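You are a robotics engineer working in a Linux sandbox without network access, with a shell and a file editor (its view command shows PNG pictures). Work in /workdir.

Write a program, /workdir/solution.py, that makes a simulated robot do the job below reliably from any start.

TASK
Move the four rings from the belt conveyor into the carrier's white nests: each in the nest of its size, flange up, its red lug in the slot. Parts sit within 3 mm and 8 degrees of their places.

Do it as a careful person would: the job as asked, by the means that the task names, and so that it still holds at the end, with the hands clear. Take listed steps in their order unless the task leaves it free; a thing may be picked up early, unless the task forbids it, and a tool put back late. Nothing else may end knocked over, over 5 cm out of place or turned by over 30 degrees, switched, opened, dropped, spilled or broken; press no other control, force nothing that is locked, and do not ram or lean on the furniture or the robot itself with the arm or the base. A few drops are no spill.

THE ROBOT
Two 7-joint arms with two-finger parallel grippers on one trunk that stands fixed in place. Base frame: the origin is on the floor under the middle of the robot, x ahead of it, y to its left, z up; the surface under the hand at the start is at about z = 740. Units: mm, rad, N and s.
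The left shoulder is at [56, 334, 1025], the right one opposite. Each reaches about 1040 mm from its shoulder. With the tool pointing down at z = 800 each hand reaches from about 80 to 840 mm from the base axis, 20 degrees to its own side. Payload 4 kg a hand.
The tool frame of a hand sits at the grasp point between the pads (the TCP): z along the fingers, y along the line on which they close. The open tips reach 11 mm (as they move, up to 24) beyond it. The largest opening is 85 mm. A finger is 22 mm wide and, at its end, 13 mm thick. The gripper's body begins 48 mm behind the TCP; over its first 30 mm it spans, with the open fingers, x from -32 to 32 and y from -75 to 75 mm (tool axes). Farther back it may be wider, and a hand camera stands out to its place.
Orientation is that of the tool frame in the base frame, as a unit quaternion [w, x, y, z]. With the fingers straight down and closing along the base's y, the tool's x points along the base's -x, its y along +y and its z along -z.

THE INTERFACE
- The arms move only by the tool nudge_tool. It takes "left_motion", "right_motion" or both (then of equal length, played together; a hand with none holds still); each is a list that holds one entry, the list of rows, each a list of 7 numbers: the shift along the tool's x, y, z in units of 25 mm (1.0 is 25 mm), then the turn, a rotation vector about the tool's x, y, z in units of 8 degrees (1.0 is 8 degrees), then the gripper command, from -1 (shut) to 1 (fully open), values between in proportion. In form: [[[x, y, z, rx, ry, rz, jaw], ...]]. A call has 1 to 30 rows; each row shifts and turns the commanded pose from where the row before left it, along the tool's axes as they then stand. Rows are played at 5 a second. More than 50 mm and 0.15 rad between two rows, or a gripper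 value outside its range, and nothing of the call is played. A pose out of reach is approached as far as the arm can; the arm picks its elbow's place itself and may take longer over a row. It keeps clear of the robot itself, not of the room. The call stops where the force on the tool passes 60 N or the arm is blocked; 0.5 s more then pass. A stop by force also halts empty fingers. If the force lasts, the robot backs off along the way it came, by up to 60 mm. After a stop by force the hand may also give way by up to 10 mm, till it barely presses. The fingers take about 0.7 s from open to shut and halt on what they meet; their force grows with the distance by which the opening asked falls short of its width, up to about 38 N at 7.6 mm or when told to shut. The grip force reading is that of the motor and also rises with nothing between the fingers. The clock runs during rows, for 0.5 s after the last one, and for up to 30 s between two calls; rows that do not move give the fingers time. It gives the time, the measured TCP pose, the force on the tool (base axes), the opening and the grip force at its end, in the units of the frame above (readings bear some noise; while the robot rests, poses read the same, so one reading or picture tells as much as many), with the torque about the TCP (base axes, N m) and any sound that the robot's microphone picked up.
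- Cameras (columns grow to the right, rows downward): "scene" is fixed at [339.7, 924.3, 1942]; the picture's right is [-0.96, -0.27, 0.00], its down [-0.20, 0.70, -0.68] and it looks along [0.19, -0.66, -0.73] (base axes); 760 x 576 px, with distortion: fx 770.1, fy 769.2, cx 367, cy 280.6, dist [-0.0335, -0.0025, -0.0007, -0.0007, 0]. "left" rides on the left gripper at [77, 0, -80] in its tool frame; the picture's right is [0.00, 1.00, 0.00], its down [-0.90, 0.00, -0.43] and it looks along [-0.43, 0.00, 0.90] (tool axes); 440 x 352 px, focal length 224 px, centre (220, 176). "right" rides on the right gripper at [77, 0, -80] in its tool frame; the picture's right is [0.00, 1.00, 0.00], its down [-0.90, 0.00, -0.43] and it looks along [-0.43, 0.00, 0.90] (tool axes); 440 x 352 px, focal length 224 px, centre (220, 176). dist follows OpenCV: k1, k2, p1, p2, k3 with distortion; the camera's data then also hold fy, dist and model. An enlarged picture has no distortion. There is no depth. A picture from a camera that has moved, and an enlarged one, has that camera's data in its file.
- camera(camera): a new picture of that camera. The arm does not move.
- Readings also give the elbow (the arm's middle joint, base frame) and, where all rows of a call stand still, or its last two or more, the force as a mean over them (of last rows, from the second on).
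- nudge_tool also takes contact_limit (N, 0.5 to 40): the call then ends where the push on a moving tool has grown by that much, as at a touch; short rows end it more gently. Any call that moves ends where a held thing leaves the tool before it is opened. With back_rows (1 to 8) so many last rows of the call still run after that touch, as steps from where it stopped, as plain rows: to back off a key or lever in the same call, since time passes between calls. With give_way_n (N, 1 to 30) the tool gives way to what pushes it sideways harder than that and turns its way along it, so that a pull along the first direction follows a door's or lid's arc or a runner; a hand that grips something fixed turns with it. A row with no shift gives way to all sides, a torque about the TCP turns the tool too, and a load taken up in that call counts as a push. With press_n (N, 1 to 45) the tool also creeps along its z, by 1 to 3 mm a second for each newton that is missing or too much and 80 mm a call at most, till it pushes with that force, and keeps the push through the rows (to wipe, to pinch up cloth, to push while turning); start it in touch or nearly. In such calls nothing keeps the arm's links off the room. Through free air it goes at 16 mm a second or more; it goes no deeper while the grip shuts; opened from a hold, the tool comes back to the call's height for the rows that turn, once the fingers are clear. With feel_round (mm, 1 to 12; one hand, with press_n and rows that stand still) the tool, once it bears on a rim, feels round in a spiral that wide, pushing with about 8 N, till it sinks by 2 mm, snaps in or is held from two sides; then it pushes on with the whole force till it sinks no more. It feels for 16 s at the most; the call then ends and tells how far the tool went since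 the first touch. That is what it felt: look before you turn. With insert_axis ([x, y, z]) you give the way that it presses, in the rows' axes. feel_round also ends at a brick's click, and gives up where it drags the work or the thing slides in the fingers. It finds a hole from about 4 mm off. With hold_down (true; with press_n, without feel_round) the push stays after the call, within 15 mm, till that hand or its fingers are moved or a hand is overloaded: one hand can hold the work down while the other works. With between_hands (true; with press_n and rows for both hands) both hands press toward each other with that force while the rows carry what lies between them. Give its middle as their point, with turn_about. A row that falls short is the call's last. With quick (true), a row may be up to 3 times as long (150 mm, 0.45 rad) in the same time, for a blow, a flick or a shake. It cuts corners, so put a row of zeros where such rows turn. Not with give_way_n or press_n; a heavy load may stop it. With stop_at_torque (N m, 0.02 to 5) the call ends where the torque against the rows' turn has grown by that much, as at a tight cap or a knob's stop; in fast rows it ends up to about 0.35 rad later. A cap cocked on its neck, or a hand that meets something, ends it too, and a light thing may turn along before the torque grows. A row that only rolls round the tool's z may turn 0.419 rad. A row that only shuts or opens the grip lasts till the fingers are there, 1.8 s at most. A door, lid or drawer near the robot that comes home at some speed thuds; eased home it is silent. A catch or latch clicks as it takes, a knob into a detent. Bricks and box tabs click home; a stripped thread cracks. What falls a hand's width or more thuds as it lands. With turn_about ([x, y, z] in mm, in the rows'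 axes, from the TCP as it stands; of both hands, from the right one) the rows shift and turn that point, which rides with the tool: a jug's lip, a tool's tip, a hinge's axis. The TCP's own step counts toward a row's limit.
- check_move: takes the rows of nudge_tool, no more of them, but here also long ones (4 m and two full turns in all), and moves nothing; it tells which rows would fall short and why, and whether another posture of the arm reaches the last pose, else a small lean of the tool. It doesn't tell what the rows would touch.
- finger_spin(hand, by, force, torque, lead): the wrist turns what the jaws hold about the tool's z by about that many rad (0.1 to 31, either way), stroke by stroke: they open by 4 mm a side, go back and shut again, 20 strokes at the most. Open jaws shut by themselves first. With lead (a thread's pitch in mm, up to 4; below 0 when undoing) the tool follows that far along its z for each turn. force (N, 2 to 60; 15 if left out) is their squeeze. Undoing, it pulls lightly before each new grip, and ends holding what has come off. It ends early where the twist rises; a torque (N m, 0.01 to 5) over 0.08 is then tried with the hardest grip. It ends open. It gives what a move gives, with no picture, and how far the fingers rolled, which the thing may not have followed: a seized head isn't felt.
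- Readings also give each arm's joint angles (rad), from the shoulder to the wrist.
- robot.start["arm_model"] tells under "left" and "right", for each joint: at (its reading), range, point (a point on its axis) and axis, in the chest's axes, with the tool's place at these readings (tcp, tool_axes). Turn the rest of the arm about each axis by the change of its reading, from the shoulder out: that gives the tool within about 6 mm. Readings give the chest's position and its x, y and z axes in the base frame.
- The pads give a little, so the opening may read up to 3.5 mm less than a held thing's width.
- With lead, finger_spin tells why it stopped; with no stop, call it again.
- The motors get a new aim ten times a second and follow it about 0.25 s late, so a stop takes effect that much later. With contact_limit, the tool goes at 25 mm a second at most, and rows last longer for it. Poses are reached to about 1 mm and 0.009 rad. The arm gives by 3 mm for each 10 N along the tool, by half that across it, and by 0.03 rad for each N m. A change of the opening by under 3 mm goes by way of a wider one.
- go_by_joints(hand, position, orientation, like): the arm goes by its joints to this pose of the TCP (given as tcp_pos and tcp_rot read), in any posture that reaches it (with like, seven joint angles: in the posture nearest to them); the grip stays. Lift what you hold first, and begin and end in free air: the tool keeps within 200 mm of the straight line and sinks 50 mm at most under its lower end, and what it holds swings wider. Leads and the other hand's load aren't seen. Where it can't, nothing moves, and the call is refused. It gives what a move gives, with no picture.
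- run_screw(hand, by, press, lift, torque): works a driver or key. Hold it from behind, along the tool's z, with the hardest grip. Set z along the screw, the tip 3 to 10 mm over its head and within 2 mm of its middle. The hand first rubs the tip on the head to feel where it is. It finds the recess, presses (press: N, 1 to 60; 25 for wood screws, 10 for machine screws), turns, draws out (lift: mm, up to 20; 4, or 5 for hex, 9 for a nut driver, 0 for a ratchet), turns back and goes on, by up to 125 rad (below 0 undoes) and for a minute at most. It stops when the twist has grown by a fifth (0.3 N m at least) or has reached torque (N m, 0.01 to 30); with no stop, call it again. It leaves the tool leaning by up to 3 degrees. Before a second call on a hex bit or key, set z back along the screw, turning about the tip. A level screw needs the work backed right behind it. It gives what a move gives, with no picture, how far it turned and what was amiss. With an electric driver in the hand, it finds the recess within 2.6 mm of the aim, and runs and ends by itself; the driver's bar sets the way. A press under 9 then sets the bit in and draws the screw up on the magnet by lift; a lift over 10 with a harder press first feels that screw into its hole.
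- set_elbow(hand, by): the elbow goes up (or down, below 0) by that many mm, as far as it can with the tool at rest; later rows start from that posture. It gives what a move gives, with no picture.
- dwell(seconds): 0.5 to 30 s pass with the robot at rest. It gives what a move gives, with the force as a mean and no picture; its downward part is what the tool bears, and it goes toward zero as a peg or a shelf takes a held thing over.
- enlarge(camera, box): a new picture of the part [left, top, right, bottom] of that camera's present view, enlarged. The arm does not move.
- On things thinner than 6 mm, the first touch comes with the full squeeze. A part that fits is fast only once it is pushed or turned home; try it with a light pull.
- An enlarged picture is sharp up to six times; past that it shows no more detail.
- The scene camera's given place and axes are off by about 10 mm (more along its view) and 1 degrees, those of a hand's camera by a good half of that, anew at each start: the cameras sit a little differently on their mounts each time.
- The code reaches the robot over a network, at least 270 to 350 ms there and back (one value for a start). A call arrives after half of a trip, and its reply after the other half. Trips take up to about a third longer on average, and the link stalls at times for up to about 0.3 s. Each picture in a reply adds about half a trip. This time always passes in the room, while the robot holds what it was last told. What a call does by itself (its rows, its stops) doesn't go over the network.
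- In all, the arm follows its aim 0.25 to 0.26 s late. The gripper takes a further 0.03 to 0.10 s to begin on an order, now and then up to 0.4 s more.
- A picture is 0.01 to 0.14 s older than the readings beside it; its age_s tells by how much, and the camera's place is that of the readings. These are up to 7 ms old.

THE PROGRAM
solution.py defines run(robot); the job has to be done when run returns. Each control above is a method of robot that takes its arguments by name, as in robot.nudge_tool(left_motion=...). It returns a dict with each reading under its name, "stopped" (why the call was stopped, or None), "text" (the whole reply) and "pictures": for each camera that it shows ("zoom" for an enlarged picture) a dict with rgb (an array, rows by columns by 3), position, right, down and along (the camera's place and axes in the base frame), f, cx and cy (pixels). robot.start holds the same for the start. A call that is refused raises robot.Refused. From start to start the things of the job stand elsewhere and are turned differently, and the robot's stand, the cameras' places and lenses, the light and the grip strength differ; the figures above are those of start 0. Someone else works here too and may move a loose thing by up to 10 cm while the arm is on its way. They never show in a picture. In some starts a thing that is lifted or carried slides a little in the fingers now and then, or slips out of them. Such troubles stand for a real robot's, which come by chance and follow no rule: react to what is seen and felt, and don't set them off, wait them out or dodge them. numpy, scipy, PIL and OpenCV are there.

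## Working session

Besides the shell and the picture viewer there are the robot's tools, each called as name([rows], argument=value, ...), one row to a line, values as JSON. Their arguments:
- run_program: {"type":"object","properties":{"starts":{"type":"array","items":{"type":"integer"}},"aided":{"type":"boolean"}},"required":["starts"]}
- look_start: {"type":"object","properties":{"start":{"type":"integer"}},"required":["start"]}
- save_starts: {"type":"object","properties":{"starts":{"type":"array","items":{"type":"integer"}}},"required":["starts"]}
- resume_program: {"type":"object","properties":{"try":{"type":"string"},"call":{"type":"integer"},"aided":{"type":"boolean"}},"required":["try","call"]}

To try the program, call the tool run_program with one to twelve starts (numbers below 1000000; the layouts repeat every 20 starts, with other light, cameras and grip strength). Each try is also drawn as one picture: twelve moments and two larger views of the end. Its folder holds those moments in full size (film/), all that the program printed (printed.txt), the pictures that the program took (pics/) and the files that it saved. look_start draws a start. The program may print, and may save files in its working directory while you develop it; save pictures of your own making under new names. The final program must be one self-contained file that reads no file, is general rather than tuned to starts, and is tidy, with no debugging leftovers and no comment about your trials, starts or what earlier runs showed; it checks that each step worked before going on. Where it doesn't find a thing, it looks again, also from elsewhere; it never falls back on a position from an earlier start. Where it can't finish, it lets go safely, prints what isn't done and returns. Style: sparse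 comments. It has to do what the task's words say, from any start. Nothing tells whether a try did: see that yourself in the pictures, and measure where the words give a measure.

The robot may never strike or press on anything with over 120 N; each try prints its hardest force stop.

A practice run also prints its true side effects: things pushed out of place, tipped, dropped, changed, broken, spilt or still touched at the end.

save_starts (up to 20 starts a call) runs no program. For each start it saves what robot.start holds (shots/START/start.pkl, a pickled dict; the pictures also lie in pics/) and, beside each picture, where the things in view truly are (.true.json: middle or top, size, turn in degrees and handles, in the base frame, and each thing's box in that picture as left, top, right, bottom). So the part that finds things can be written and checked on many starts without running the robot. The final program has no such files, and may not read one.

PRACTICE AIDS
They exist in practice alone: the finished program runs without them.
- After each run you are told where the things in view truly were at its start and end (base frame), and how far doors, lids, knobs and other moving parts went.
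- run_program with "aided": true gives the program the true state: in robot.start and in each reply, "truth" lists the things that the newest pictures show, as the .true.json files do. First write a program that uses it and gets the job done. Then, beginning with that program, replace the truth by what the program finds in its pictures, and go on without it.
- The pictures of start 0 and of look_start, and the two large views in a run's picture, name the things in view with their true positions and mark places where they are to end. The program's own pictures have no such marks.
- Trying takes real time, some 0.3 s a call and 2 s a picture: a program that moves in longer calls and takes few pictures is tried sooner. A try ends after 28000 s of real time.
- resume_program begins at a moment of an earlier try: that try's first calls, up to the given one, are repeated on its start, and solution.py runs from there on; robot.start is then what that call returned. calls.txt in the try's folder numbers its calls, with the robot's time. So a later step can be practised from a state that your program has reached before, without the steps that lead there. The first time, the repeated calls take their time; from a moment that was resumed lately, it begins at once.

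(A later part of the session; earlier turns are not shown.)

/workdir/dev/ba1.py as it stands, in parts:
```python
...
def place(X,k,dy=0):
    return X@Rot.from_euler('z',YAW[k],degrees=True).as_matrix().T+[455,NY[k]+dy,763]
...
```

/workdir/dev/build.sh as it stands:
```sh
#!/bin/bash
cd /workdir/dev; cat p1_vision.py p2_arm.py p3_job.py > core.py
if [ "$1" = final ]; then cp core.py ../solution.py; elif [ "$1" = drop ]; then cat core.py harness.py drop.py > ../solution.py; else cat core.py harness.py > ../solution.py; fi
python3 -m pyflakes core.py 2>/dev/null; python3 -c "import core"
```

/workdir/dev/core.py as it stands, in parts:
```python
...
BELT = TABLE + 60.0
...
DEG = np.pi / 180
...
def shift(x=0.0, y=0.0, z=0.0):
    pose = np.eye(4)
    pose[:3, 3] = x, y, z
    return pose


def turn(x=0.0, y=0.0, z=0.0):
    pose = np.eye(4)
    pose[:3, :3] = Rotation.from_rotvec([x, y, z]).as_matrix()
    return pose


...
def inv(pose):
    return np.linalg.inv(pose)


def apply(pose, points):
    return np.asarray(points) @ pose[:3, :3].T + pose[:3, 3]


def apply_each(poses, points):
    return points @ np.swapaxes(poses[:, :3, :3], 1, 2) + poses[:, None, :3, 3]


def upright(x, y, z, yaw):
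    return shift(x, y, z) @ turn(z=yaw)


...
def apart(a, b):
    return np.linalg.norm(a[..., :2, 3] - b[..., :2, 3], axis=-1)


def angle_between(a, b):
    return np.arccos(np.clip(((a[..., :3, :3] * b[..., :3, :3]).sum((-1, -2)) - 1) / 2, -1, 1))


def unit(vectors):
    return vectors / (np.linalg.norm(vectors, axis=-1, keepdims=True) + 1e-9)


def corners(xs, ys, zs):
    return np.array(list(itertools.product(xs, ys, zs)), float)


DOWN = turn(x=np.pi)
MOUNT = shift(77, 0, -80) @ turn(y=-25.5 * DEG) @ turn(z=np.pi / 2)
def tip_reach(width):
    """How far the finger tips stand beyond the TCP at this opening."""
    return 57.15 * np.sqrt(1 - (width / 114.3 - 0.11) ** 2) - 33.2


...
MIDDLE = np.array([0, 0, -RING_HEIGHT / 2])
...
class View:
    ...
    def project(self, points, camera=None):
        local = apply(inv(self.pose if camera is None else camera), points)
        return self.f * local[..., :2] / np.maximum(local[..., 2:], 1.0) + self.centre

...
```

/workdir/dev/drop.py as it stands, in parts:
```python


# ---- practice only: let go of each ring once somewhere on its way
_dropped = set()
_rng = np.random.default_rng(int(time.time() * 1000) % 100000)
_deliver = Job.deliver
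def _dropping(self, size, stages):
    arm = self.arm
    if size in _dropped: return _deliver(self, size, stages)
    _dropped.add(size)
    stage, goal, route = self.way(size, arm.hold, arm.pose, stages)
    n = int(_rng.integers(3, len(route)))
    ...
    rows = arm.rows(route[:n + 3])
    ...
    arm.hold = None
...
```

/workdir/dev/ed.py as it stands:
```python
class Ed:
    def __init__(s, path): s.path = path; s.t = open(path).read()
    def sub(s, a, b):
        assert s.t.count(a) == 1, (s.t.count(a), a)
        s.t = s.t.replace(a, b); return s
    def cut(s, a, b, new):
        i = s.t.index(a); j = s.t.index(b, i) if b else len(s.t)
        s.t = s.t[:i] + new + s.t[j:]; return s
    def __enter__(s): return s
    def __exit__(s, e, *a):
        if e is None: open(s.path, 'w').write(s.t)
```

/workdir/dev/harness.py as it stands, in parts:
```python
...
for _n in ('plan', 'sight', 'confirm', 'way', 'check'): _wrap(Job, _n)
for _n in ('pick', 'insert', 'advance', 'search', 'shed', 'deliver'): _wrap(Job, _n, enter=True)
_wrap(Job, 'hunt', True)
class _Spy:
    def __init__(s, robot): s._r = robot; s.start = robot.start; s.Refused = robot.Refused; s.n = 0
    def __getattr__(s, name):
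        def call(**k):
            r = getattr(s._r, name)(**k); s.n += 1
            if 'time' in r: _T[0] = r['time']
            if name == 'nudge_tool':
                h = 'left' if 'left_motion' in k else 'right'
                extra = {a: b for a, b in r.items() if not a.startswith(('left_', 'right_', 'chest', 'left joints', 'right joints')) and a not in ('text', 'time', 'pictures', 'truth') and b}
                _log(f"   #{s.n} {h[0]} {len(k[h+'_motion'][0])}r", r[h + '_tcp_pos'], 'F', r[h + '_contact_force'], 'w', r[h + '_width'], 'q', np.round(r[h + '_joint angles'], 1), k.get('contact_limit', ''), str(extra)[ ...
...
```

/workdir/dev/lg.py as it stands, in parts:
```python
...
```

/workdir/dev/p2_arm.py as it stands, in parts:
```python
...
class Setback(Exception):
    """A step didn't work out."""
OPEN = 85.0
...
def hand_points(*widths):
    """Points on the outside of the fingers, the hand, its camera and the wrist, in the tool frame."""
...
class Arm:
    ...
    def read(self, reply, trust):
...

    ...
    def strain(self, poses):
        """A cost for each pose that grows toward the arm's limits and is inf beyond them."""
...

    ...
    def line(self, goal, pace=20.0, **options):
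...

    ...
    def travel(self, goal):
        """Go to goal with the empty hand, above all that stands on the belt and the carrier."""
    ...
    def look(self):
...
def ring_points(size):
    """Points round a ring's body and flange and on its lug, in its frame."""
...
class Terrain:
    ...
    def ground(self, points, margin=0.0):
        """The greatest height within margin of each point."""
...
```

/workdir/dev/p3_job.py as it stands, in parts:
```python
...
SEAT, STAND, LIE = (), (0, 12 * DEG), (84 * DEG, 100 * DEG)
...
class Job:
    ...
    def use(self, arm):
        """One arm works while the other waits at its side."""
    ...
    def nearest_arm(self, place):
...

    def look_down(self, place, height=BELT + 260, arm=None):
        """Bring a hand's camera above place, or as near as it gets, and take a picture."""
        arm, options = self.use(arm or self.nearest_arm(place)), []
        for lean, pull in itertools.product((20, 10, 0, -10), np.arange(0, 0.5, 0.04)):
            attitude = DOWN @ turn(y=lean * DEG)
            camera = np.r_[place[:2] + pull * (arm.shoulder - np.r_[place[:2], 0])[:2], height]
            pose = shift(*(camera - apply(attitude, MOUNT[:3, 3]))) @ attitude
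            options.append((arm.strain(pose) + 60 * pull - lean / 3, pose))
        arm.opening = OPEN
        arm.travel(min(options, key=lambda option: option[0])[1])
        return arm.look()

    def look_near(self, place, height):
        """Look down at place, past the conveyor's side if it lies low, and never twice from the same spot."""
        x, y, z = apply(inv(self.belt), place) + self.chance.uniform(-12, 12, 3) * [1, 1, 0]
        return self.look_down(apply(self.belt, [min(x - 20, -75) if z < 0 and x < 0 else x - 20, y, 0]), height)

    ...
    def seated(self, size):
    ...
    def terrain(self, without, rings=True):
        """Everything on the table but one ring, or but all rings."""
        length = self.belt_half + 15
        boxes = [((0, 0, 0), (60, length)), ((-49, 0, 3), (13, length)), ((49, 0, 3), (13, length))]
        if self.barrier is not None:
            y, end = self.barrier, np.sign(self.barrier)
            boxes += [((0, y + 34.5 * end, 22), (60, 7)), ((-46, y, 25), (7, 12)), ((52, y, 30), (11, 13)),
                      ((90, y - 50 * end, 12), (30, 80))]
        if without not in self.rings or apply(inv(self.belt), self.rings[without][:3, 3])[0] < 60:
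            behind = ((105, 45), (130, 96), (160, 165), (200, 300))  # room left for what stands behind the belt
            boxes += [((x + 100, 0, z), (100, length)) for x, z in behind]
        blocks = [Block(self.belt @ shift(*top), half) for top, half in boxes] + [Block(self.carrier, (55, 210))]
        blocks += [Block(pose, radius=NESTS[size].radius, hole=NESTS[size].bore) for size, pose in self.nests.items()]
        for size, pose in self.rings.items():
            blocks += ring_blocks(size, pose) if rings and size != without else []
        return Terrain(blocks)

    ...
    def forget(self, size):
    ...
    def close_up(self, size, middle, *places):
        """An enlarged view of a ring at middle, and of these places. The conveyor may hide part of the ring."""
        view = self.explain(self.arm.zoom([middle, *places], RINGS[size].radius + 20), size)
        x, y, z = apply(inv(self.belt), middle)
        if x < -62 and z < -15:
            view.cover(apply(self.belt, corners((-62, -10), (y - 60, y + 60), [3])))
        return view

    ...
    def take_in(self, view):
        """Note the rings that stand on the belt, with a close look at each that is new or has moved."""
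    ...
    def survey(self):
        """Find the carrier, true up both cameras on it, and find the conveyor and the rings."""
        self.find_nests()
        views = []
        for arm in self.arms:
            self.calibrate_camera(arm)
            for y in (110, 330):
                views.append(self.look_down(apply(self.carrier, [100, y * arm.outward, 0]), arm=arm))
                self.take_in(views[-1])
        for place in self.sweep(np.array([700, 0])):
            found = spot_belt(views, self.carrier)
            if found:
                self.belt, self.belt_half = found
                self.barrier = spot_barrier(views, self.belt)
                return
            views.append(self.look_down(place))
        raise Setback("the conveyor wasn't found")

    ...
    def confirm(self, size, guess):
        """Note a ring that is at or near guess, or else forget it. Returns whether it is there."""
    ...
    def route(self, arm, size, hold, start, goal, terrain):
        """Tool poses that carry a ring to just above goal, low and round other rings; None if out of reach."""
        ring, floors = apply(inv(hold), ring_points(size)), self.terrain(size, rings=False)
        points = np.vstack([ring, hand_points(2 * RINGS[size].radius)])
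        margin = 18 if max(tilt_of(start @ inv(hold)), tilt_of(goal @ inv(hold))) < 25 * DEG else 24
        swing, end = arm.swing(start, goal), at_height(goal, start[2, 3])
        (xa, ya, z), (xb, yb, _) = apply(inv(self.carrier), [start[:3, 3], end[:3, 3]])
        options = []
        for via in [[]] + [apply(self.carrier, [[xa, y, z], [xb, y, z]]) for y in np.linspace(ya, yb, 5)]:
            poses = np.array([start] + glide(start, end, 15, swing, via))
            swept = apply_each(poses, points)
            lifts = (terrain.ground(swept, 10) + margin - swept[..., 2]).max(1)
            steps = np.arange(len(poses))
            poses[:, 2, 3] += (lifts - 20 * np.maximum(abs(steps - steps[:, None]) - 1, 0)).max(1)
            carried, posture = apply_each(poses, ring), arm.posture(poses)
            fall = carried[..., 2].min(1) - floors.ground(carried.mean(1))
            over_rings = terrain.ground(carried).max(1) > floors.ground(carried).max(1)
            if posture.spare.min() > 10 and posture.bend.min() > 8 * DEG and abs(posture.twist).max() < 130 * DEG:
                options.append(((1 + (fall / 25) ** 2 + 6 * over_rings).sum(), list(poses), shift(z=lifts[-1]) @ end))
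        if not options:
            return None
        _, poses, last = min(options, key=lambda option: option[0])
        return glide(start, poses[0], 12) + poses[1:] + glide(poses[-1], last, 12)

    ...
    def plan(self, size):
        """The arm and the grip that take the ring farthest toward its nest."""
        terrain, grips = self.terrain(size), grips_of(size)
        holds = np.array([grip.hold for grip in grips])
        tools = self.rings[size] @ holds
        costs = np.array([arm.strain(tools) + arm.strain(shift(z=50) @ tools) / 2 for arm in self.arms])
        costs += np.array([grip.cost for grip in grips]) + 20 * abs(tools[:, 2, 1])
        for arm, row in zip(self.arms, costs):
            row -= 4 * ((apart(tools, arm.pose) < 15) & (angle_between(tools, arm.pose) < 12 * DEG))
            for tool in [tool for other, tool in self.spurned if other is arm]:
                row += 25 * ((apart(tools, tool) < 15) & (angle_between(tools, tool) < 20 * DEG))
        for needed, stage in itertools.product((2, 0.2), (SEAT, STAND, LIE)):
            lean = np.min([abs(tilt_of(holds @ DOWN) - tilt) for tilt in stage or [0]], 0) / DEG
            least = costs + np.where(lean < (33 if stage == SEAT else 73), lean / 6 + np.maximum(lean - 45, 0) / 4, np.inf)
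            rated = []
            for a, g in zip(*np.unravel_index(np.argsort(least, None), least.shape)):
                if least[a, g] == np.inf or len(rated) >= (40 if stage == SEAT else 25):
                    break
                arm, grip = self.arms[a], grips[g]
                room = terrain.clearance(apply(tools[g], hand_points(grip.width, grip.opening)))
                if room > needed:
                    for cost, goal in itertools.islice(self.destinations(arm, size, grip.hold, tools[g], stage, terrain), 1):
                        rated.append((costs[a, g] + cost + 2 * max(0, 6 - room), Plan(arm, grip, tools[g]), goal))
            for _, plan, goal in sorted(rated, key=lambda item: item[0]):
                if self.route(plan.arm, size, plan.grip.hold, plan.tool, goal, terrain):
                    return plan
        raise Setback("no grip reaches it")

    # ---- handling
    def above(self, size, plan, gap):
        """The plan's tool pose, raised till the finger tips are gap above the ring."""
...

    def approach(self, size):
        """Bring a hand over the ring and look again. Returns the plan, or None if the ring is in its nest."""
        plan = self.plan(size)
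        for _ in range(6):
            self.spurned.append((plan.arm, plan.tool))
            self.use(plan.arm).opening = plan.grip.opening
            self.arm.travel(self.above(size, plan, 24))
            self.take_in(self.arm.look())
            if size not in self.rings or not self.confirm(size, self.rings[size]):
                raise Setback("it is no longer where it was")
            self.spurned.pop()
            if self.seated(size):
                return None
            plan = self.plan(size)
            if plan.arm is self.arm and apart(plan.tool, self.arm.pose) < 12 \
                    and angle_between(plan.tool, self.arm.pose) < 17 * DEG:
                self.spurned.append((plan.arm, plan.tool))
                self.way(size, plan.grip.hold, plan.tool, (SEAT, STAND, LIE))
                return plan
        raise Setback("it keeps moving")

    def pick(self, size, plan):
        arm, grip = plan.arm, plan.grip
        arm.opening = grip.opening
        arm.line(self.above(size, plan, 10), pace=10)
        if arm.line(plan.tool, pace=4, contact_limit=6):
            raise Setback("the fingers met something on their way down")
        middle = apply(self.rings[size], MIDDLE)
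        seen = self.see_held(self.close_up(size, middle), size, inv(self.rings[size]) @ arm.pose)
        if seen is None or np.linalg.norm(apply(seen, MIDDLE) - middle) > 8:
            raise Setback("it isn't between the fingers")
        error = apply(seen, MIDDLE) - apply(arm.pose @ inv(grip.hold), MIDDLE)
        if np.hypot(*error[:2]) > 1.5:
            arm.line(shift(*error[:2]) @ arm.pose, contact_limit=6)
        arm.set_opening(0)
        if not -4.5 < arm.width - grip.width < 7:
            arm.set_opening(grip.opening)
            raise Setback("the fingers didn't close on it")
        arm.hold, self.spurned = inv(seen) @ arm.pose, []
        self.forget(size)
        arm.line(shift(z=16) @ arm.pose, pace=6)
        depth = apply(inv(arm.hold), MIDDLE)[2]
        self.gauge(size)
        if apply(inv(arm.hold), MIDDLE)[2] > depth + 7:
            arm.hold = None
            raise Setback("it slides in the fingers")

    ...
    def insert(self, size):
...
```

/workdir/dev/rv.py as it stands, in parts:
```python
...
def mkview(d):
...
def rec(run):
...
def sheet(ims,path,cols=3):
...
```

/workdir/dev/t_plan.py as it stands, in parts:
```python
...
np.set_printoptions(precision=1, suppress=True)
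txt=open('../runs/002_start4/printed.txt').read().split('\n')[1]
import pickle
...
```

View /tmp/rv.png

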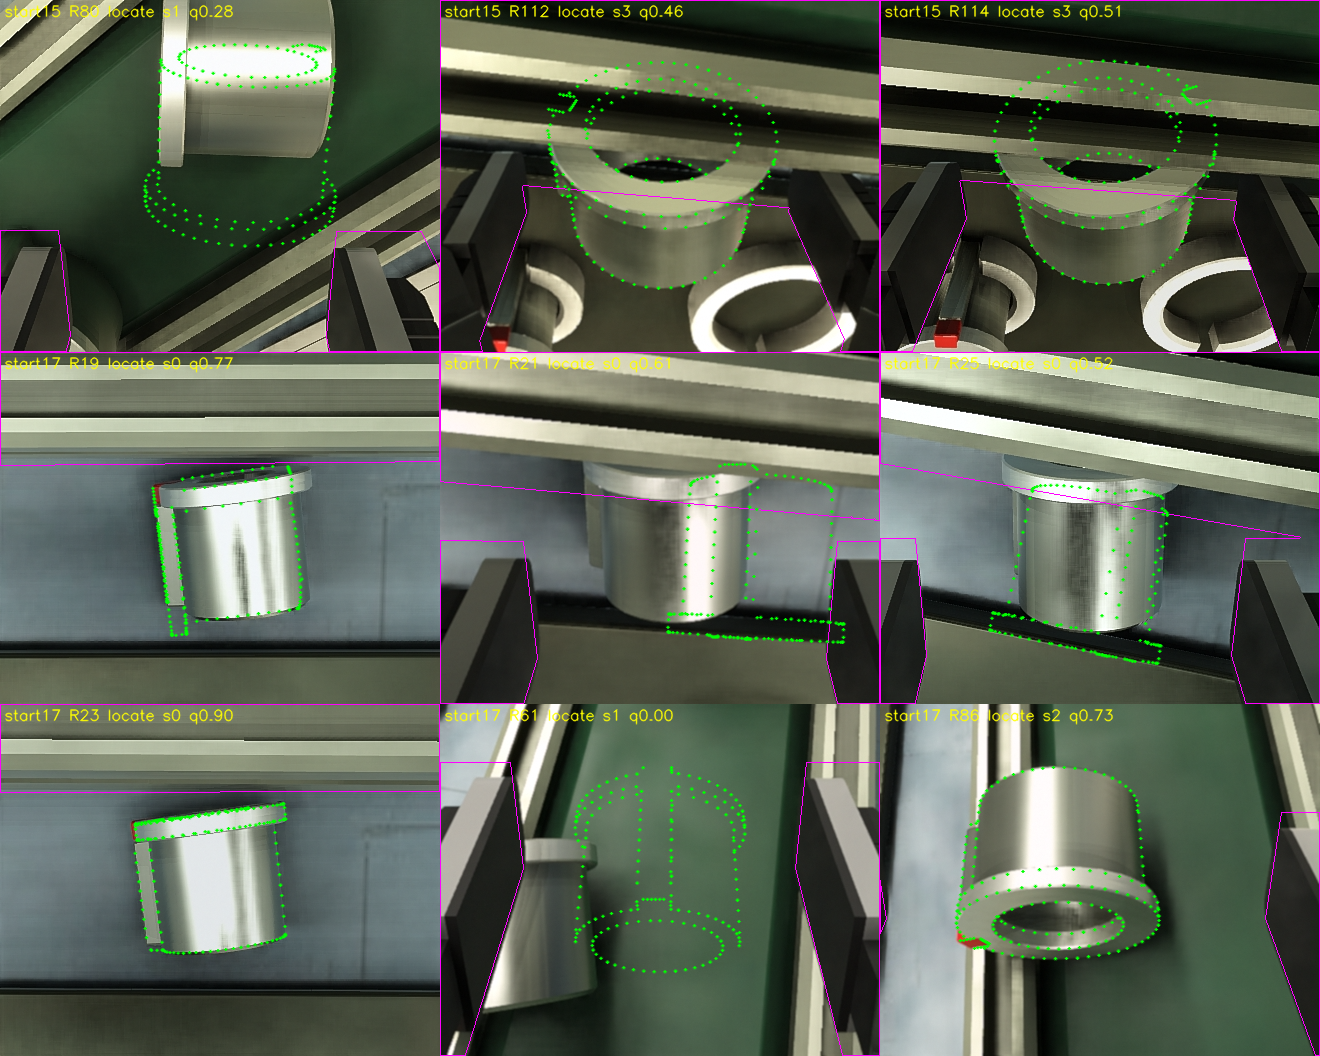

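```bash
cd /workdir/dev && cat > t_rail.py <<'E'
from rv import *
import matplotlib
E
python3 - <<'E'
import sys; sys.path.insert(0,'/workdir/dev')
from rv import *
np.set_printoptions(precision=1,suppress=True)
ims=[]
for run,cx,ids in (('013_start17',455,(19,21,25,23,86)),('013_start15',405,(112,114,111,113,115))):
    belt=[r for n,t,a,r,tr in rec(run) if n=='spot_belt'][-1][0]
    for i in ids:
        n,t,a,r,tr=rec(run)[i]; v=mkview(a[0]); m=np.array(a[2])
        xs=np.arange(70,150,0.125); ys=np.arange(-8,8,0.125)+m[1]+ (0 if i!=86 else 45)
        P=np.stack(np.meshgrid(cx+xs,ys,[803.]),-1)[:,:,0]
        px=v.project(P).astype(np.float32)
        im=np.ascontiguousarray(cv2.remap(v.rgb,px,None,cv2.INTER_LINEAR).astype(np.uint8)[...,::-1])
        for x in range(70,150,5): cv2.line(im,(int((x-70)*8),0),(int((x-70)*8),16 if x%10==0 else 8),(0,0,255),1)
        cv2.line(im,(240,0),(240,40),(0,255,255),1)
        cv2.putText(im,f"R{i} eye x{v.eye[0]-cx:.0f} z{v.eye[2]:.0f} belt{belt[0,3]-cx:.1f}",(4,120),0,0.5,(0,255,255),1,cv2.LINE_AA)
        ims.append(im)
sheet(ims,'/tmp/rv.png',2)
E
```

```text
(no output)
```

View /tmp/rv.png

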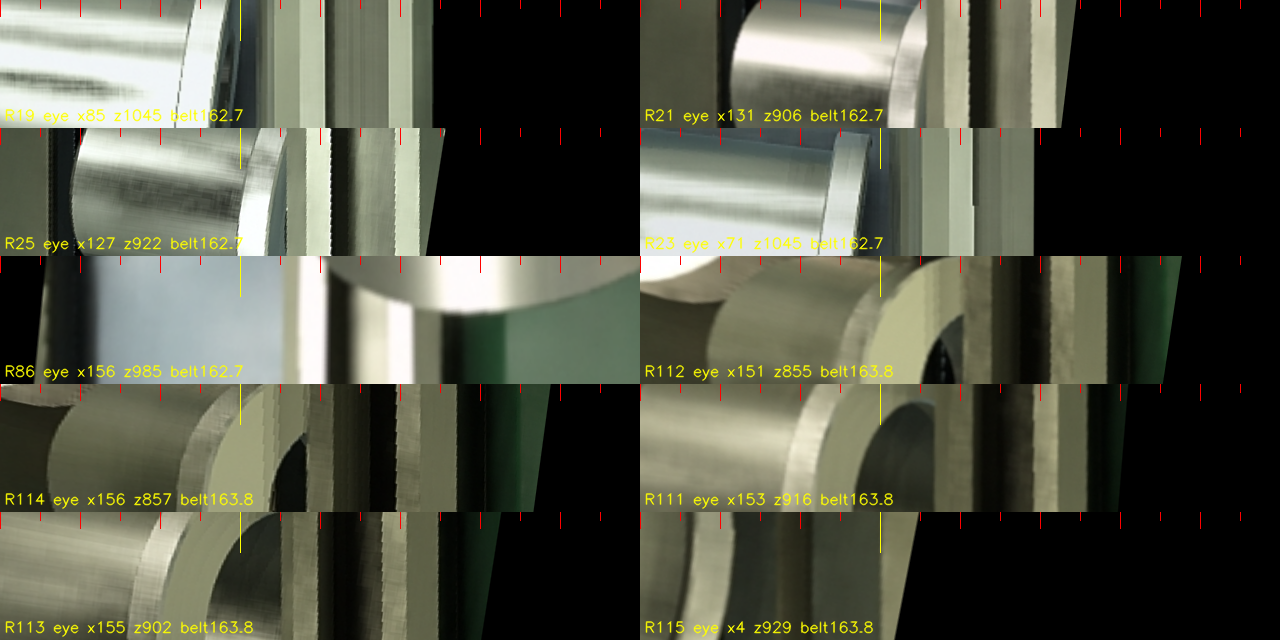

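```bash
cd /workdir/dev && python3 - <<'E'
from ed import Ed
with Ed('p3_job.py') as e:
    e.cut("    def look_down", "    def look_near", '''    def look_down(self, place, height=BELT + 260, arm=None):
        """Bring a hand's camera above place, or as near as it gets with place in view, and take a picture."""
        arm, options = self.use(arm or self.nearest_arm(place)), []
        outward = unit((place - arm.shoulder) * [1, 1, 0])
        for lean, offset in itertools.product((30, 20, 10, 0), range(-300, 161, 20)):
            attitude = DOWN @ turn(y=lean * DEG)
            camera = np.r_[place[:2], height] + offset * outward
            pose = shift(*(camera - apply(attitude, MOUNT[:3, 3]))) @ attitude
            askew = unit(apply(inv(pose @ MOUNT), np.r_[place[:2], BELT - 20]))[1] + 0.1
            options.append((arm.strain(pose) + abs(offset) / 8 + 25 * abs(askew), pose))
        arm.opening = OPEN
        arm.travel(min(options, key=lambda option: option[0])[1])
        return arm.look()

''')
    e.sub("((0, 0, 0), (60, length)), ((-49, 0, 3), (13, length)), ((49, 0, 3), (13, length))",
          "((0, 0, 0), (59, length)), ((-48, 0, 3), (11, length)), ((50, 0, 3), (11, length))")
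    e.sub("if x < -62 and z < -15:", "if x < -59 and z < -15:")
    e.sub("corners((-62, -10), (y - 60", "corners((-59, -10), (y - 60")
    e.sub('''        """The arm and the grip that take the ring farthest toward its nest."""''',
          '''        """The arm and the grip that take the ring farthest toward its nest; None if no grip reaches it."""''')
    e.sub('''        for arm, row in zip(self.arms, costs):
''', '''        middle = apply(self.rings[size], MIDDLE)
        sights = middle + np.array([0.25, 0.4, 0.55])[:, None, None] * ((tools @ MOUNT)[:, :3, 3] - middle)
        costs += 10 * (terrain.ground(sights, 5) > sights[..., 2]).any(0)
        for arm, row in zip(self.arms, costs):
''')
    e.sub('''        raise Setback("no grip reaches it")
''', '''        return None
''')
    e.cut("    def approach", "    def pick", '''    def push(self, size):
        """Push a ring toward more room with the shut finger tips."""
        terrain, middle = self.terrain(size), apply(self.rings[size], MIDDLE)
        points, arm, options = apply(self.rings[size], ring_points(size)), self.nearest_arm(middle), []
        ways = [apply(turn(z=angle), [1, 0, 0]) for angle in np.arange(0, 360, 30) * DEG]
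        for way, side in itertools.product(ways, (0, np.pi)):
            start = middle - way * (((middle - points) @ way).max() + 15)
            tools = np.array([upright(*start + way * step, np.arctan2(*way[1::-1]) + side) @ DOWN for step in (0, 15, 30)])
            swept, moved = apply_each(tools, hand_points(0.0)), points + 25 * way
            tools[:, 2, 3] += max((terrain.ground(swept, 2) + 3 - swept[..., 2]).max(), tip_reach(0) - 8)
            bite = points[:, 2].max() - tools[0, 2, 3] + tip_reach(0)
            crowd = (terrain.ground(middle + 25 * way + 40 * np.array(ways)) > middle[2] - 8).mean()
            if bite > 6 and (moved[:, 2] - terrain.ground(moved)).min() > -5 and arm.strain(tools).max() < np.inf:
                options.append((30 * crowd - bite / 3 + self.chance.uniform(0, 5), tools))
        self.forget(size)
        if not options:
            raise Setback("the fingers can't get at it")
        first, _, last = min(options, key=lambda option: option[0])[1]
        self.use(arm).opening = 0
        arm.travel(shift(z=40) @ first)
        if not arm.line(first, pace=4, contact_limit=5):
            arm.line(last, pace=3, contact_limit=8)
        arm.line(shift(z=40) @ arm.pose, pace=10)

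    def approach(self, size):
        """Bring a hand over the ring and look again. Returns the plan, or None if there is nothing to grip."""
        plan = self.plan(size)
        for _ in range(6):
            if plan is None or len(self.spurned) > 4:
                self.spurned = []
                return self.push(size)
            self.spurned.append((plan.arm, plan.tool))
            self.use(plan.arm).opening = plan.grip.opening
            self.arm.travel(self.above(size, plan, 24))
            self.take_in(self.arm.look())
            if size not in self.rings or not self.confirm(size, self.rings[size]):
                raise Setback("it is no longer where it was")
            self.spurned.pop()
            if self.seated(size):
                return None
            plan = self.plan(size)
            if plan and plan.arm is self.arm and apart(plan.tool, self.arm.pose) < 12 \\
                    and angle_between(plan.tool, self.arm.pose) < 17 * DEG:
                self.spurned.append((plan.arm, plan.tool))
                self.way(size, plan.grip.hold, plan.tool, (SEAT, STAND, LIE))
                return plan
        raise Setback("it keeps moving")

''')
with Ed('harness.py') as e:
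    e.sub("'shed', 'deliver')", "'shed', 'deliver', 'push')")
E
./build.sh drop && python3 t_plan.py | tail -3; grep -n "^ *4[0-9] \|^ *5[0-9] " ../runs/013_start14/calls.txt | head -12 | cut -c1-120; head -3 ../runs/013_start14/calls.txt
```

```text
17 r c0 l0 st0 n19 z859 | l c1 l0 st0 n38 z858 | l c0 l0 st0 n28 z857 | l c0 l0 st0 n41 z856 0.8s
18 r c0 l0 st0 n36 z859 | r c0 l0 st0 n35 z858 | l c0 l0 st0 n19 z873 | r c1 l0 st0 n23 z856 0.7s
19 r c0 l0 st0 n36 z859 | l c1 l0 st0 n33 z858 | l c0 l0 st0 n25 z857 | l c0 l0 st0 n26 z856 0.8s
40:40 73.5 s nudge_tool
41:41 73.9 s camera
42:42 74.4 s enlarge
43:43 75.4 s enlarge
44:44 79.0 s enlarge
45:45 82.1 s enlarge
46:46 84.2 s enlarge
47:47 86.1 s enlarge
48:48 88.6 s enlarge
49:49 92.9 s nudge_tool
50:50 93.3 s camera
51:51 93.8 s enlarge
1 5.9 s nudge_tool
2 8.0 s nudge_tool
3 8.4 s camera
```

```bash
cd /workdir/dev && python3 - <<'E'
from ed import Ed
txt=open('../runs/002_start4/printed.txt').read().split('\n')[1]
with Ed('harness.py') as e:
    e.sub("    def __init__(s, robot): s._r = robot; s.start = robot.start; s.Refused = robot.Refused; s.n = 0\n",
'''    def __init__(s, robot):
        s._r = robot; s.start = dict(robot.start); s.Refused = robot.Refused; s.n = 0
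        if 'arm_model' not in s.start:
            import json
            s.start['arm_model'] = json.loads(%r)
        if 'left' not in s.start.get('pictures', {}) or 'right' not in s.start['pictures']:
            s.start['pictures'] = {c: robot.camera(camera=c)['pictures'][c] for c in ('left', 'right')}
''' % txt)
E
./build.sh
```

```text
(no output)
```

resume_program(try="013_start14", call=40, aided=true)

```text
start 14: the program ran to its end; ended at 421 s after 177 calls; force stops 0; side effects: none; picture: runs/014_start14/film.png
truly, at the start (base frame, mm): smallest lugged ring middle [631.0, -375.0, 817.0], turned -28.0 degrees; small lugged ring middle [611.0, 259.0, 817.0], turned -104.0 degrees; large lugged ring middle [636.0, -219.0, 817.0], turned -173.0 degrees; largest lugged ring middle [619.0, -54.0, 817.0], turned -52.0 degrees; nest carrier middle [455.0, -50.0, 751.0], turned -90.0 degrees; leaflet middle [841.0, 87.0, 873.0], turned -83.0 degrees; two-way radio middle [880.0, -250.0, 832.0], turned -80.0 degrees
truly, at the end (base frame, mm): smallest lugged ring middle [457.0, 0.0, 769.0], turned 0.0 degrees; small lugged ring middle [455.0, -199.0, 769.0], turned 90.0 degrees; large lugged ring middle [455.0, 98.0, 769.0], turned -90.0 degrees; largest lugged ring middle [453.0, -101.0, 769.0], turned -180.0 degrees; nest carrier middle [455.0, -50.0, 751.0], turned -90.0 degrees
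[421] All four rings are in their nests.
```

```bash
cd /workdir/dev && python3 lg.py 014_start14 120 260 | grep -v "advance\.\.\.\|confirm ->\|search\.\.\.\| way \|pick\.\.\.\|q0\.[0-4]" | cut -c1-170 | head -40; grep -A8 "push\.\.\." ../runs/014_start14/log.txt | cut -c1-200; ./build.sh drop
```

```text
[120] calibrate -> ((0.0,-2.3,-6.4 yaw 0.0 tilt 0.3), {0:(455.2,0.2,762.5 yaw 0.3 tilt 0.0), 1:(454.6,-199.1,762.5 yaw 90.6 tilt 0.0), 2:(455.6,99.8,762.5 yaw -90.5 tilt 
[124] spot_rings R11 -> {2:q0.64(638.0,-218.6,832.5 yaw -173.1 tilt 0.3)c[ 638.1 -218.6 815.5]}
[129] spot_belt R12 -> ((617.5,-42.0,800.0 yaw 0.0 tilt 0.0), 382.50)
[129] spot_barrier R13 -> -358.93
[134] locate R14 -> q0.94(618.6,-53.1,833.2 yaw -52.5 tilt 0.3)c[618.7 -53.1 816.2]
[154] locate R23 -> q0.50(666.2,-223.9,825.5 yaw 10.7 tilt 109.7)c[ 682.2 -224. 831.3]
[154] locate R25 -> None
[154] hunt R26 -> q0.50(666.2,-223.9,825.5 yaw 10.7 tilt 109.7)c[ 682.2 -224. 831.3]
[175] spot_rings R28 -> {2:q0.57(637.1,-219.1,831.7 yaw -172.6 tilt 0.2)c[ 637.2 -219.2 814.7]}
[175] locate R29 -> q0.84(626.2,-318.4,818.2 yaw 71.0 tilt 83.4)c[ 635.7 -332.4 816.2]
[175] hunt R30 -> q0.84(626.2,-318.4,818.2 yaw 71.0 tilt 83.4)c[ 635.7 -332.4 816.2]
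[175] plan -> right cost 14.2 w38.0 o54 hold(-12.0,-12.0,5.5 yaw 45.0 tilt 114.0) tool(622.1,-316.9,835.4 yaw 122.2 tilt 160.8)
[186] locate R31 -> q0.98(627.6,-320.6,818.6 yaw 72.9 tilt 83.5)c[ 637.2 -334.5 816.7]
[186] plan -> right cost 14.2 w38.0 o54 hold(-12.0,-12.0,5.5 yaw 45.0 tilt 114.0) tool(624.0,-318.8,835.9 yaw 122.7 tilt 161.4)
[192] locate R32 -> q0.90(627.7,-319.9,819.0 yaw 71.3 tilt 83.7)c[ 637.2 -333.8 817.1]
   #59 T smallest[637, -331, 833]y39t84
[196] locate R33 -> q0.84(627.4,-319.5,834.3 yaw 71.1 tilt 83.7)c[ 637. -333.5 832.4]
[196] deliver... ['0
   #62 T smallest[618, -315, 845]y52t12
[201] locate R34 -> q0.83(615.9,-312.1,860.1 yaw 53.1 tilt 12.1)c[ 616.7 -315.6 843.5]
 #65 r 9r [620.9, -326.5, 843.3] F [0.4, 0.0, 0.9] w 38.0 q [-0.6 1.3 -0.7 0.9 -0.2 1.5 2. ] 5 {'stopped': "stopped in row 9 (right hand): the force on the tool changed b
   #68 T smallest[619, -322, 817]y51t0
[211] locate R35 -> q0.93(618.1,-322.7,831.4 yaw 51.6 tilt 9.0)c[ 617.5 -320.1 814.6]
[211] plan -> right cost 0.0 w38.0 o54 hold(0.0,0.0,3.5 yaw 0.0 tilt 180.0) tool(618.3,-323.2,834.8 yaw 51.6 tilt 171.0)
[217] locate R36 -> q0.86(617.9,-324.0,831.8 yaw 50.3 tilt 0.5)c[ 617.8 -324.1 814.8]
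[217] plan -> right cost 0.0 w38.0 o54 hold(0.0,0.0,3.5 yaw 0.0 tilt 180.0) tool(617.9,-324.0,835.3 yaw 50.3 tilt 179.5)
[222] locate R37 -> q0.85(618.0,-324.5,832.0 yaw 50.6 tilt 0.5)c[ 617.9 -324.6 815. ]
   #78 T smallest[619, -322, 833]y51t0
[226] locate R38 -> q0.83(617.3,-323.8,848.1 yaw 50.5 tilt 0.3)c[ 617.2 -323.8 831.1]
[226] deliver... ['0
[236] insert... ['0']
   #82 T smallest[456, 1, 799]y0t0
[236] locate R39 -> q0.92(454.6,0.3,814.5 yaw 0.1 tilt 0.4)c[454.5 0.4 797.5]
   #84 T smallest[457, -1, 786]y0t0
[239] locate R40 -> q0.93(455.2,-0.7,800.5 yaw 0.3 tilt 0.2)c[455.3 -0.7 783.5]
   #86 T smallest[458, 0, 786]y0t0
[240] locate R41 -> q0.91(455.6,0.3,800.7 yaw -0.3 tilt 0.0)c[455.6 0.3 783.7]
   #88 T smallest[457, 1, 785]y0t0
[242] locate R42 -> q0.91(454.9,0.4,800.9 yaw -0.1 tilt 0.3)c[454.8 0.4 783.9]
   #90 T smallest[457, 0, 769]y0t0
```

run_program(starts=[20,21,22,23,24,25,26,27,28,29,30,31], aided=true)

```text
start 20: the program ran to its end; ended at 1346 s after 576 calls; force stops 0; side effects: rl small on the floor; picture: runs/015_start20/film.png
truly, at the start (base frame, mm): smallest lugged ring middle [657.0, -218.0, 817.0], turned 7.0 degrees; small lugged ring middle [687.0, 227.0, 817.0], turned 119.0 degrees; large lugged ring middle [677.0, 130.0, 817.0], turned -101.0 degrees; largest lugged ring middle [669.0, -18.0, 817.0], turned 110.0 degrees; nest carrier middle [505.0, -100.0, 751.0], turned -90.0 degrees
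truly, at the end (base frame, mm): smallest lugged ring middle [506.0, -50.0, 769.0], turned 0.0 degrees; small lugged ring middle [427.0, 128.0, 20.0], turned 66.0 degrees; large lugged ring middle [504.0, 49.0, 769.0], turned -90.0 degrees; largest lugged ring middle [504.0, -150.0, 769.0], turned 178.0 degrees; nest carrier middle [505.0, -100.0, 751.0], turned -90.0 degrees
[71] smallest ring: TEST DROP
[105] smallest ring: it isn't between the fingers
[244] small ring: TEST DROP
[480] small ring: it isn't to be seen
[514] large ring: TEST DROP
[596] largest ring: TEST DROP
[666] largest ring: it can't be made out between the fingers
[676] largest ring: it can't be made out between the fingers
[1040] small ring: it isn't to be seen
[1320] small ring: it isn't to be seen
[1346] Not in their nests: small.

start 21: the program ran to its end; ended at 529 s after 268 calls; force stops 0; side effects: none; picture: runs/015_start21/film.png
truly, at the start (base frame, mm): smallest lugged ring middle [558.0, 91.0, 817.0], turned -27.0 degrees; small lugged ring middle [556.0, 428.0, 817.0], turned 41.0 degrees; large lugged ring middle [559.0, -39.0, 817.0], turned -70.0 degrees; largest lugged ring middle [570.0, 191.0, 817.0], turned -91.0 degrees; nest carrier middle [405.0, 100.0, 751.0], turned -90.0 degrees; two-way radio middle [830.0, -100.0, 832.0], turned -80.0 degrees; leaflet middle [764.0, 230.0, 873.0], turned -95.0 degrees
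truly, at the end (base frame, mm): smallest lugged ring middle [406.0, 150.0, 769.0], turned 1.0 degrees; small lugged ring middle [405.0, -49.0, 769.0], turned 88.0 degrees; large lugged ring middle [405.0, 249.0, 769.0], turned -91.0 degrees; largest lugged ring middle [403.0, 50.0, 769.0], turned 179.0 degrees; nest carrier middle [405.0, 100.0, 751.0], turned -90.0 degrees
[78] smallest ring: TEST DROP
[154] small ring: TEST DROP
[176] small ring: the fingers can't get at it
[258] small ring: it is no longer where it was
[389] large ring: TEST DROP
[465] largest ring: TEST DROP
[529] All four rings are in their nests.

start 22: the program ran to its end; ended at 1477 s after 683 calls; force stops 0; side effects: rl smallest on the floor; picture: runs/015_start22/film.png
truly, at the start (base frame, mm): smallest lugged ring middle [630.0, -445.0, 817.0], turned 95.0 degrees; small lugged ring middle [606.0, 222.0, 817.0], turned -151.0 degrees; large lugged ring middle [632.0, -363.0, 817.0], turned 135.0 degrees; largest lugged ring middle [619.0, -166.0, 817.0], turned 27.0 degrees; nest carrier middle [455.0, -100.0, 751.0], turned -90.0 degrees; leaflet middle [853.0, 18.0, 873.0], turned -83.0 degrees; two-way radio middle [880.0, -300.0, 832.0], turned -80.0 degrees
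truly, at the end (base frame, mm): small lugged ring middle [455.0, -248.0, 769.0], turned 91.0 degrees; large lugged ring middle [456.0, 48.0, 769.0], turned -90.0 degrees; largest lugged ring middle [453.0, -150.0, 769.0], turned -180.0 degrees; nest carrier middle [455.0, -100.0, 751.0], turned -90.0 degrees
[78] smallest ring: TEST DROP
[271] smallest ring: it is no longer where it was
[328] smallest ring: it is no longer where it was
[382] smallest ring: it is no longer where it was
[641] smallest ring: it isn't to be seen
[676] small ring: TEST DROP
[805] large ring: TEST DROP
[851] large ring: it isn't where it was put down
[901] large ring: the fingers met something on their way down
[1017] largest ring: TEST DROP
[1059] largest ring: it slipped out of the fingers
[1185] smallest ring: it is no longer where it was
[1462] smallest ring: it isn't to be seen
[1477] Not in their nests: smallest.

start 23: the program ran to its end; ended at 409 s after 228 calls; force stops 0; side effects: none; picture: runs/015_start23/film.png
truly, at the start (base frame, mm): smallest lugged ring middle [641.0, -349.0, 817.0], turned -155.0 degrees; small lugged ring middle [635.0, 217.0, 817.0], turned 154.0 degrees; large lugged ring middle [617.0, -160.0, 817.0], turned 84.0 degrees; largest lugged ring middle [617.0, 48.0, 817.0], turned 108.0 degrees; nest carrier middle [455.0, -50.0, 751.0], turned -90.0 degrees; leaflet middle [851.0, 193.0, 873.0], turned -94.0 degrees
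truly, at the end (base frame, mm): smallest lugged ring middle [456.0, 1.0, 769.0], turned 1.0 degrees; small lugged ring middle [455.0, -198.0, 769.0], turned 90.0 degrees; large lugged ring middle [454.0, 99.0, 769.0], turned -90.0 degrees; largest lugged ring middle [453.0, -100.0, 769.0], turned 179.0 degrees; nest carrier middle [455.0, -50.0, 751.0], turned -90.0 degrees
[83] smallest ring: TEST DROP
[144] small ring: TEST DROP
[253] large ring: TEST DROP
[333] largest ring: TEST DROP
[409] All four rings are in their nests.

start 24: the program ran to its end; ended at 535 s after 282 calls; force stops 0; side effects: none; picture: runs/015_start24/film.png
truly, at the start (base frame, mm): smallest lugged ring middle [604.0, -167.0, 817.0], turned 145.0 degrees; small lugged ring middle [624.0, 288.0, 817.0], turned 52.0 degrees; large lugged ring middle [620.0, 103.0, 817.0], turned -150.0 degrees; largest lugged ring middle [613.0, 2.0, 817.0], turned 94.0 degrees; nest carrier middle [455.0, 0.0, 751.0], turned -90.0 degrees; two-way radio middle [880.0, -200.0, 832.0], turned -80.0 degrees; leaflet middle [831.0, 125.0, 873.0], turned -100.0 degrees
truly, at the end (base frame, mm): smallest lugged ring middle [457.0, 50.0, 769.0], turned 0.0 degrees; small lugged ring middle [455.0, -149.0, 769.0], turned 91.0 degrees; large lugged ring middle [455.0, 149.0, 769.0], turned -90.0 degrees; largest lugged ring middle [454.0, -50.0, 769.0], turned 178.0 degrees; nest carrier middle [455.0, 0.0, 751.0], turned -90.0 degrees
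[71] smallest ring: TEST DROP
[133] small ring: TEST DROP
[175] small ring: it isn't where it was put down
[311] large ring: TEST DROP
[390] largest ring: TEST DROP
[443] largest ring: it isn't where it was put down
[535] All four rings are in their nests.

start 25: the program ran to its end; ended at 542 s after 282 calls; force stops 0; side effects: none; picture: runs/015_start25/film.png
truly, at the start (base frame, mm): smallest lugged ring middle [596.0, -224.0, 817.0], turned -125.0 degrees; small lugged ring middle [600.0, 125.0, 817.0], turned -87.0 degrees; large lugged ring middle [637.0, -122.0, 817.0], turned 86.0 degrees; largest lugged ring middle [609.0, -27.0, 817.0], turned 129.0 degrees; nest carrier middle [455.0, -50.0, 751.0], turned -90.0 degrees
truly, at the end (base frame, mm): smallest lugged ring middle [457.0, 0.0, 769.0], turned 0.0 degrees; small lugged ring middle [455.0, -199.0, 769.0], turned 89.0 degrees; large lugged ring middle [455.0, 98.0, 769.0], turned -91.0 degrees; largest lugged ring middle [454.0, -100.0, 769.0], turned 180.0 degrees; nest carrier middle [455.0, -50.0, 751.0], turned -90.0 degrees
[73] smallest ring: TEST DROP
[139] small ring: TEST DROP
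[291] large ring: TEST DROP
[394] largest ring: it slides in the fingers
[433] largest ring: TEST DROP
[463] largest ring: it slipped out of the fingers
[542] All four rings are in their nests.

start 26: the program ran to its end; ended at 1724 s after 737 calls; force stops 0; side effects: none; picture: runs/015_start26/film.png
truly, at the start (base frame, mm): smallest lugged ring middle [598.0, -184.0, 817.0], turned 78.0 degrees; small lugged ring middle [610.0, 260.0, 817.0], turned 23.0 degrees; large lugged ring middle [614.0, -295.0, 817.0], turned 135.0 degrees; largest lugged ring middle [625.0, 33.0, 817.0], turned -57.0 degrees; nest carrier middle [455.0, 50.0, 751.0], turned -90.0 degrees; two-way radio middle [880.0, -150.0, 832.0], turned -80.0 degrees
truly, at the end (base frame, mm): smallest lugged ring middle [457.0, 100.0, 769.0], turned -1.0 degrees; small lugged ring middle [455.0, -99.0, 769.0], turned 91.0 degrees; large lugged ring middle [455.0, 198.0, 769.0], turned -90.0 degrees; largest lugged ring middle [454.0, -1.0, 769.0], turned 179.0 degrees; nest carrier middle [455.0, 50.0, 751.0], turned -90.0 degrees
[74] smallest ring: it is no longer where it was
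[109] smallest ring: TEST DROP
[180] small ring: TEST DROP
[262] large ring: TEST DROP
[323] large ring: it can't be made out between the fingers
[333] large ring: it can't be made out between the fingers
[382] large ring: it can't be made out between the fingers
[391] large ring: it can't be made out between the fingers
[437] large ring: it can't be made out between the fingers
[441] large ring: it slipped out of the fingers
[486] large ring: it can't be made out between the fingers
[495] large ring: it can't be made out between the fingers
[546] largest ring: TEST DROP
[580] largest ring: it isn't between the fingers
[621] largest ring: it can't be made out between the fingers
[630] largest ring: it can't be made out between the fingers
[685] largest ring: it can't be made out between the fingers
[694] largest ring: it can't be made out between the fingers
[767] largest ring: it can't be made out between the fingers
[777] largest ring: it can't be made out between the fingers
[819] largest ring: it isn't between the fingers
[845] large ring: it slides in the fingers
[894] large ring: it can't be made out between the fingers
[905] large ring: it can't be made out between the fingers
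[958] large ring: it can't be made out between the fingers
[968] large ring: it can't be made out between the fingers
[1043] large ring: it can't be made out between the fingers
[1053] large ring: it can't be made out between the fingers
[1117] large ring: it can't be made out between the fingers
[1126] large ring: it can't be made out between the fingers
[1191] largest ring: it isn't between the fingers
[1231] largest ring: it can't be made out between the fingers
[1242] largest ring: it can't be made out between the fingers
[1356] largest ring: it isn't between the fingers
[1393] largest ring: it can't be made out between the fingers
[1399] largest ring: it slipped out of the fingers
[1435] largest ring: it isn't between the fingers
[1457] largest ring: it isn't between the fingers
[1539] largest ring: it can't be made out between the fingers
[1596] large ring: it slipped out of the fingers
[1724] All four rings are in their nests.

start 27: the program ran to its end; ended at 555 s after 276 calls; force stops 0; side effects: none; picture: runs/015_start27/film.png
truly, at the start (base frame, mm): smallest lugged ring middle [603.0, -66.0, 817.0], turned 141.0 degrees; small lugged ring middle [628.0, 278.0, 817.0], turned -100.0 degrees; large lugged ring middle [635.0, -194.0, 817.0], turned -132.0 degrees; largest lugged ring middle [614.0, 167.0, 817.0], turned -94.0 degrees; nest carrier middle [455.0, -50.0, 751.0], turned -90.0 degrees
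truly, at the end (base frame, mm): smallest lugged ring middle [457.0, 0.0, 769.0], turned 0.0 degrees; small lugged ring middle [455.0, -199.0, 769.0], turned 91.0 degrees; large lugged ring middle [455.0, 99.0, 769.0], turned -90.0 degrees; largest lugged ring middle [454.0, -101.0, 769.0], turned 180.0 degrees; nest carrier middle [455.0, -50.0, 751.0], turned -90.0 degrees
[76] smallest ring: TEST DROP
[192] small ring: TEST DROP
[312] large ring: TEST DROP
[366] large ring: it isn't where it was put down
[482] largest ring: TEST DROP
[554] All four rings are in their nests.

start 28: the program ran to its end; ended at 515 s after 281 calls; force stops 0; side effects: none; picture: runs/015_start28/film.png
truly, at the start (base frame, mm): smallest lugged ring middle [702.0, -268.0, 817.0], turned -178.0 degrees; small lugged ring middle [709.0, 42.0, 817.0], turned -25.0 degrees; large lugged ring middle [724.0, -46.0, 817.0], turned -25.0 degrees; largest lugged ring middle [725.0, 283.0, 817.0], turned -73.0 degrees; nest carrier middle [555.0, 50.0, 751.0], turned -90.0 degrees
truly, at the end (base frame, mm): smallest lugged ring middle [556.0, 99.0, 769.0], turned 0.0 degrees; small lugged ring middle [555.0, -98.0, 769.0], turned 90.0 degrees; large lugged ring middle [555.0, 199.0, 769.0], turned -90.0 degrees; largest lugged ring middle [554.0, 0.0, 769.0], turned -180.0 degrees; nest carrier middle [555.0, 50.0, 751.0], turned -90.0 degrees
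[74] smallest ring: TEST DROP
[146] small ring: TEST DROP
[183] small ring: there is no place to take it to with this grip
[183] small ring: there is no place to take it to with this grip
[388] large ring: TEST DROP
[444] largest ring: TEST DROP
[515] All four rings are in their nests.

start 29: the program ran to its end; ended at 616 s after 310 calls; force stops 0; side effects: none; picture: runs/015_start29/film.png
truly, at the start (base frame, mm): smallest lugged ring middle [591.0, -174.0, 817.0], turned -51.0 degrees; small lugged ring middle [554.0, 294.0, 817.0], turned -161.0 degrees; large lugged ring middle [571.0, -56.0, 817.0], turned -82.0 degrees; largest lugged ring middle [574.0, 138.0, 817.0], turned -50.0 degrees; nest carrier middle [405.0, 0.0, 751.0], turned -90.0 degrees; two-way radio middle [830.0, -200.0, 832.0], turned -80.0 degrees; leaflet middle [852.0, 173.0, 873.0], turned -90.0 degrees
truly, at the end (base frame, mm): smallest lugged ring middle [407.0, 50.0, 769.0], turned 1.0 degrees; small lugged ring middle [405.0, -149.0, 769.0], turned 90.0 degrees; large lugged ring middle [405.0, 149.0, 769.0], turned -91.0 degrees; largest lugged ring middle [403.0, -49.0, 769.0], turned -180.0 degrees; nest carrier middle [405.0, 0.0, 751.0], turned -90.0 degrees
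[116] smallest ring: TEST DROP
[274] small ring: TEST DROP
[388] large ring: TEST DROP
[453] largest ring: TEST DROP
[538] largest ring: it isn't where it was put down
[616] All four rings are in their nests.

start 30: the program ran to its end; ended at 396 s after 228 calls; force stops 0; side effects: none; picture: runs/015_start30/film.png
truly, at the start (base frame, mm): smallest lugged ring middle [666.0, -196.0, 817.0], turned 168.0 degrees; small lugged ring middle [651.0, 175.0, 817.0], turned -19.0 degrees; large lugged ring middle [678.0, -36.0, 817.0], turned 127.0 degrees; largest lugged ring middle [681.0, 273.0, 817.0], turned 54.0 degrees; nest carrier middle [505.0, 0.0, 751.0], turned -90.0 degrees; leaflet middle [922.0, 212.0, 873.0], turned -80.0 degrees
truly, at the end (base frame, mm): smallest lugged ring middle [506.0, 51.0, 769.0], turned 0.0 degrees; small lugged ring middle [505.0, -148.0, 769.0], turned 90.0 degrees; large lugged ring middle [506.0, 149.0, 769.0], turned -90.0 degrees; largest lugged ring middle [503.0, -50.0, 769.0], turned -180.0 degrees; nest carrier middle [505.0, 0.0, 751.0], turned -90.0 degrees
[93] smallest ring: TEST DROP
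[154] small ring: it slides in the fingers
[184] small ring: TEST DROP
[253] large ring: TEST DROP
[334] largest ring: TEST DROP
[396] All four rings are in their nests.

start 31: the program ran to its end; ended at 524 s after 260 calls; force stops 0; side effects: none; picture: runs/015_start31/film.png
truly, at the start (base frame, mm): smallest lugged ring middle [721.0, -413.0, 817.0], turned 7.0 degrees; small lugged ring middle [729.0, 76.0, 817.0], turned -150.0 degrees; large lugged ring middle [722.0, -279.0, 817.0], turned -73.0 degrees; largest lugged ring middle [719.0, -55.0, 817.0], turned -69.0 degrees; nest carrier middle [555.0, -100.0, 751.0], turned -90.0 degrees
truly, at the end (base frame, mm): smallest lugged ring middle [557.0, -50.0, 769.0], turned 1.0 degrees; small lugged ring middle [555.0, -249.0, 769.0], turned 89.0 degrees; large lugged ring middle [556.0, 49.0, 769.0], turned -90.0 degrees; largest lugged ring middle [553.0, -149.0, 769.0], turned -180.0 degrees; nest carrier middle [555.0, -100.0, 751.0], turned -90.0 degrees
[70] smallest ring: TEST DROP
[208] small ring: TEST DROP
[239] small ring: there is no place to take it to with this grip
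[263] small ring: it isn't where it was put down
[362] large ring: TEST DROP
[442] largest ring: TEST DROP
[523] All four rings are in their nests.
```

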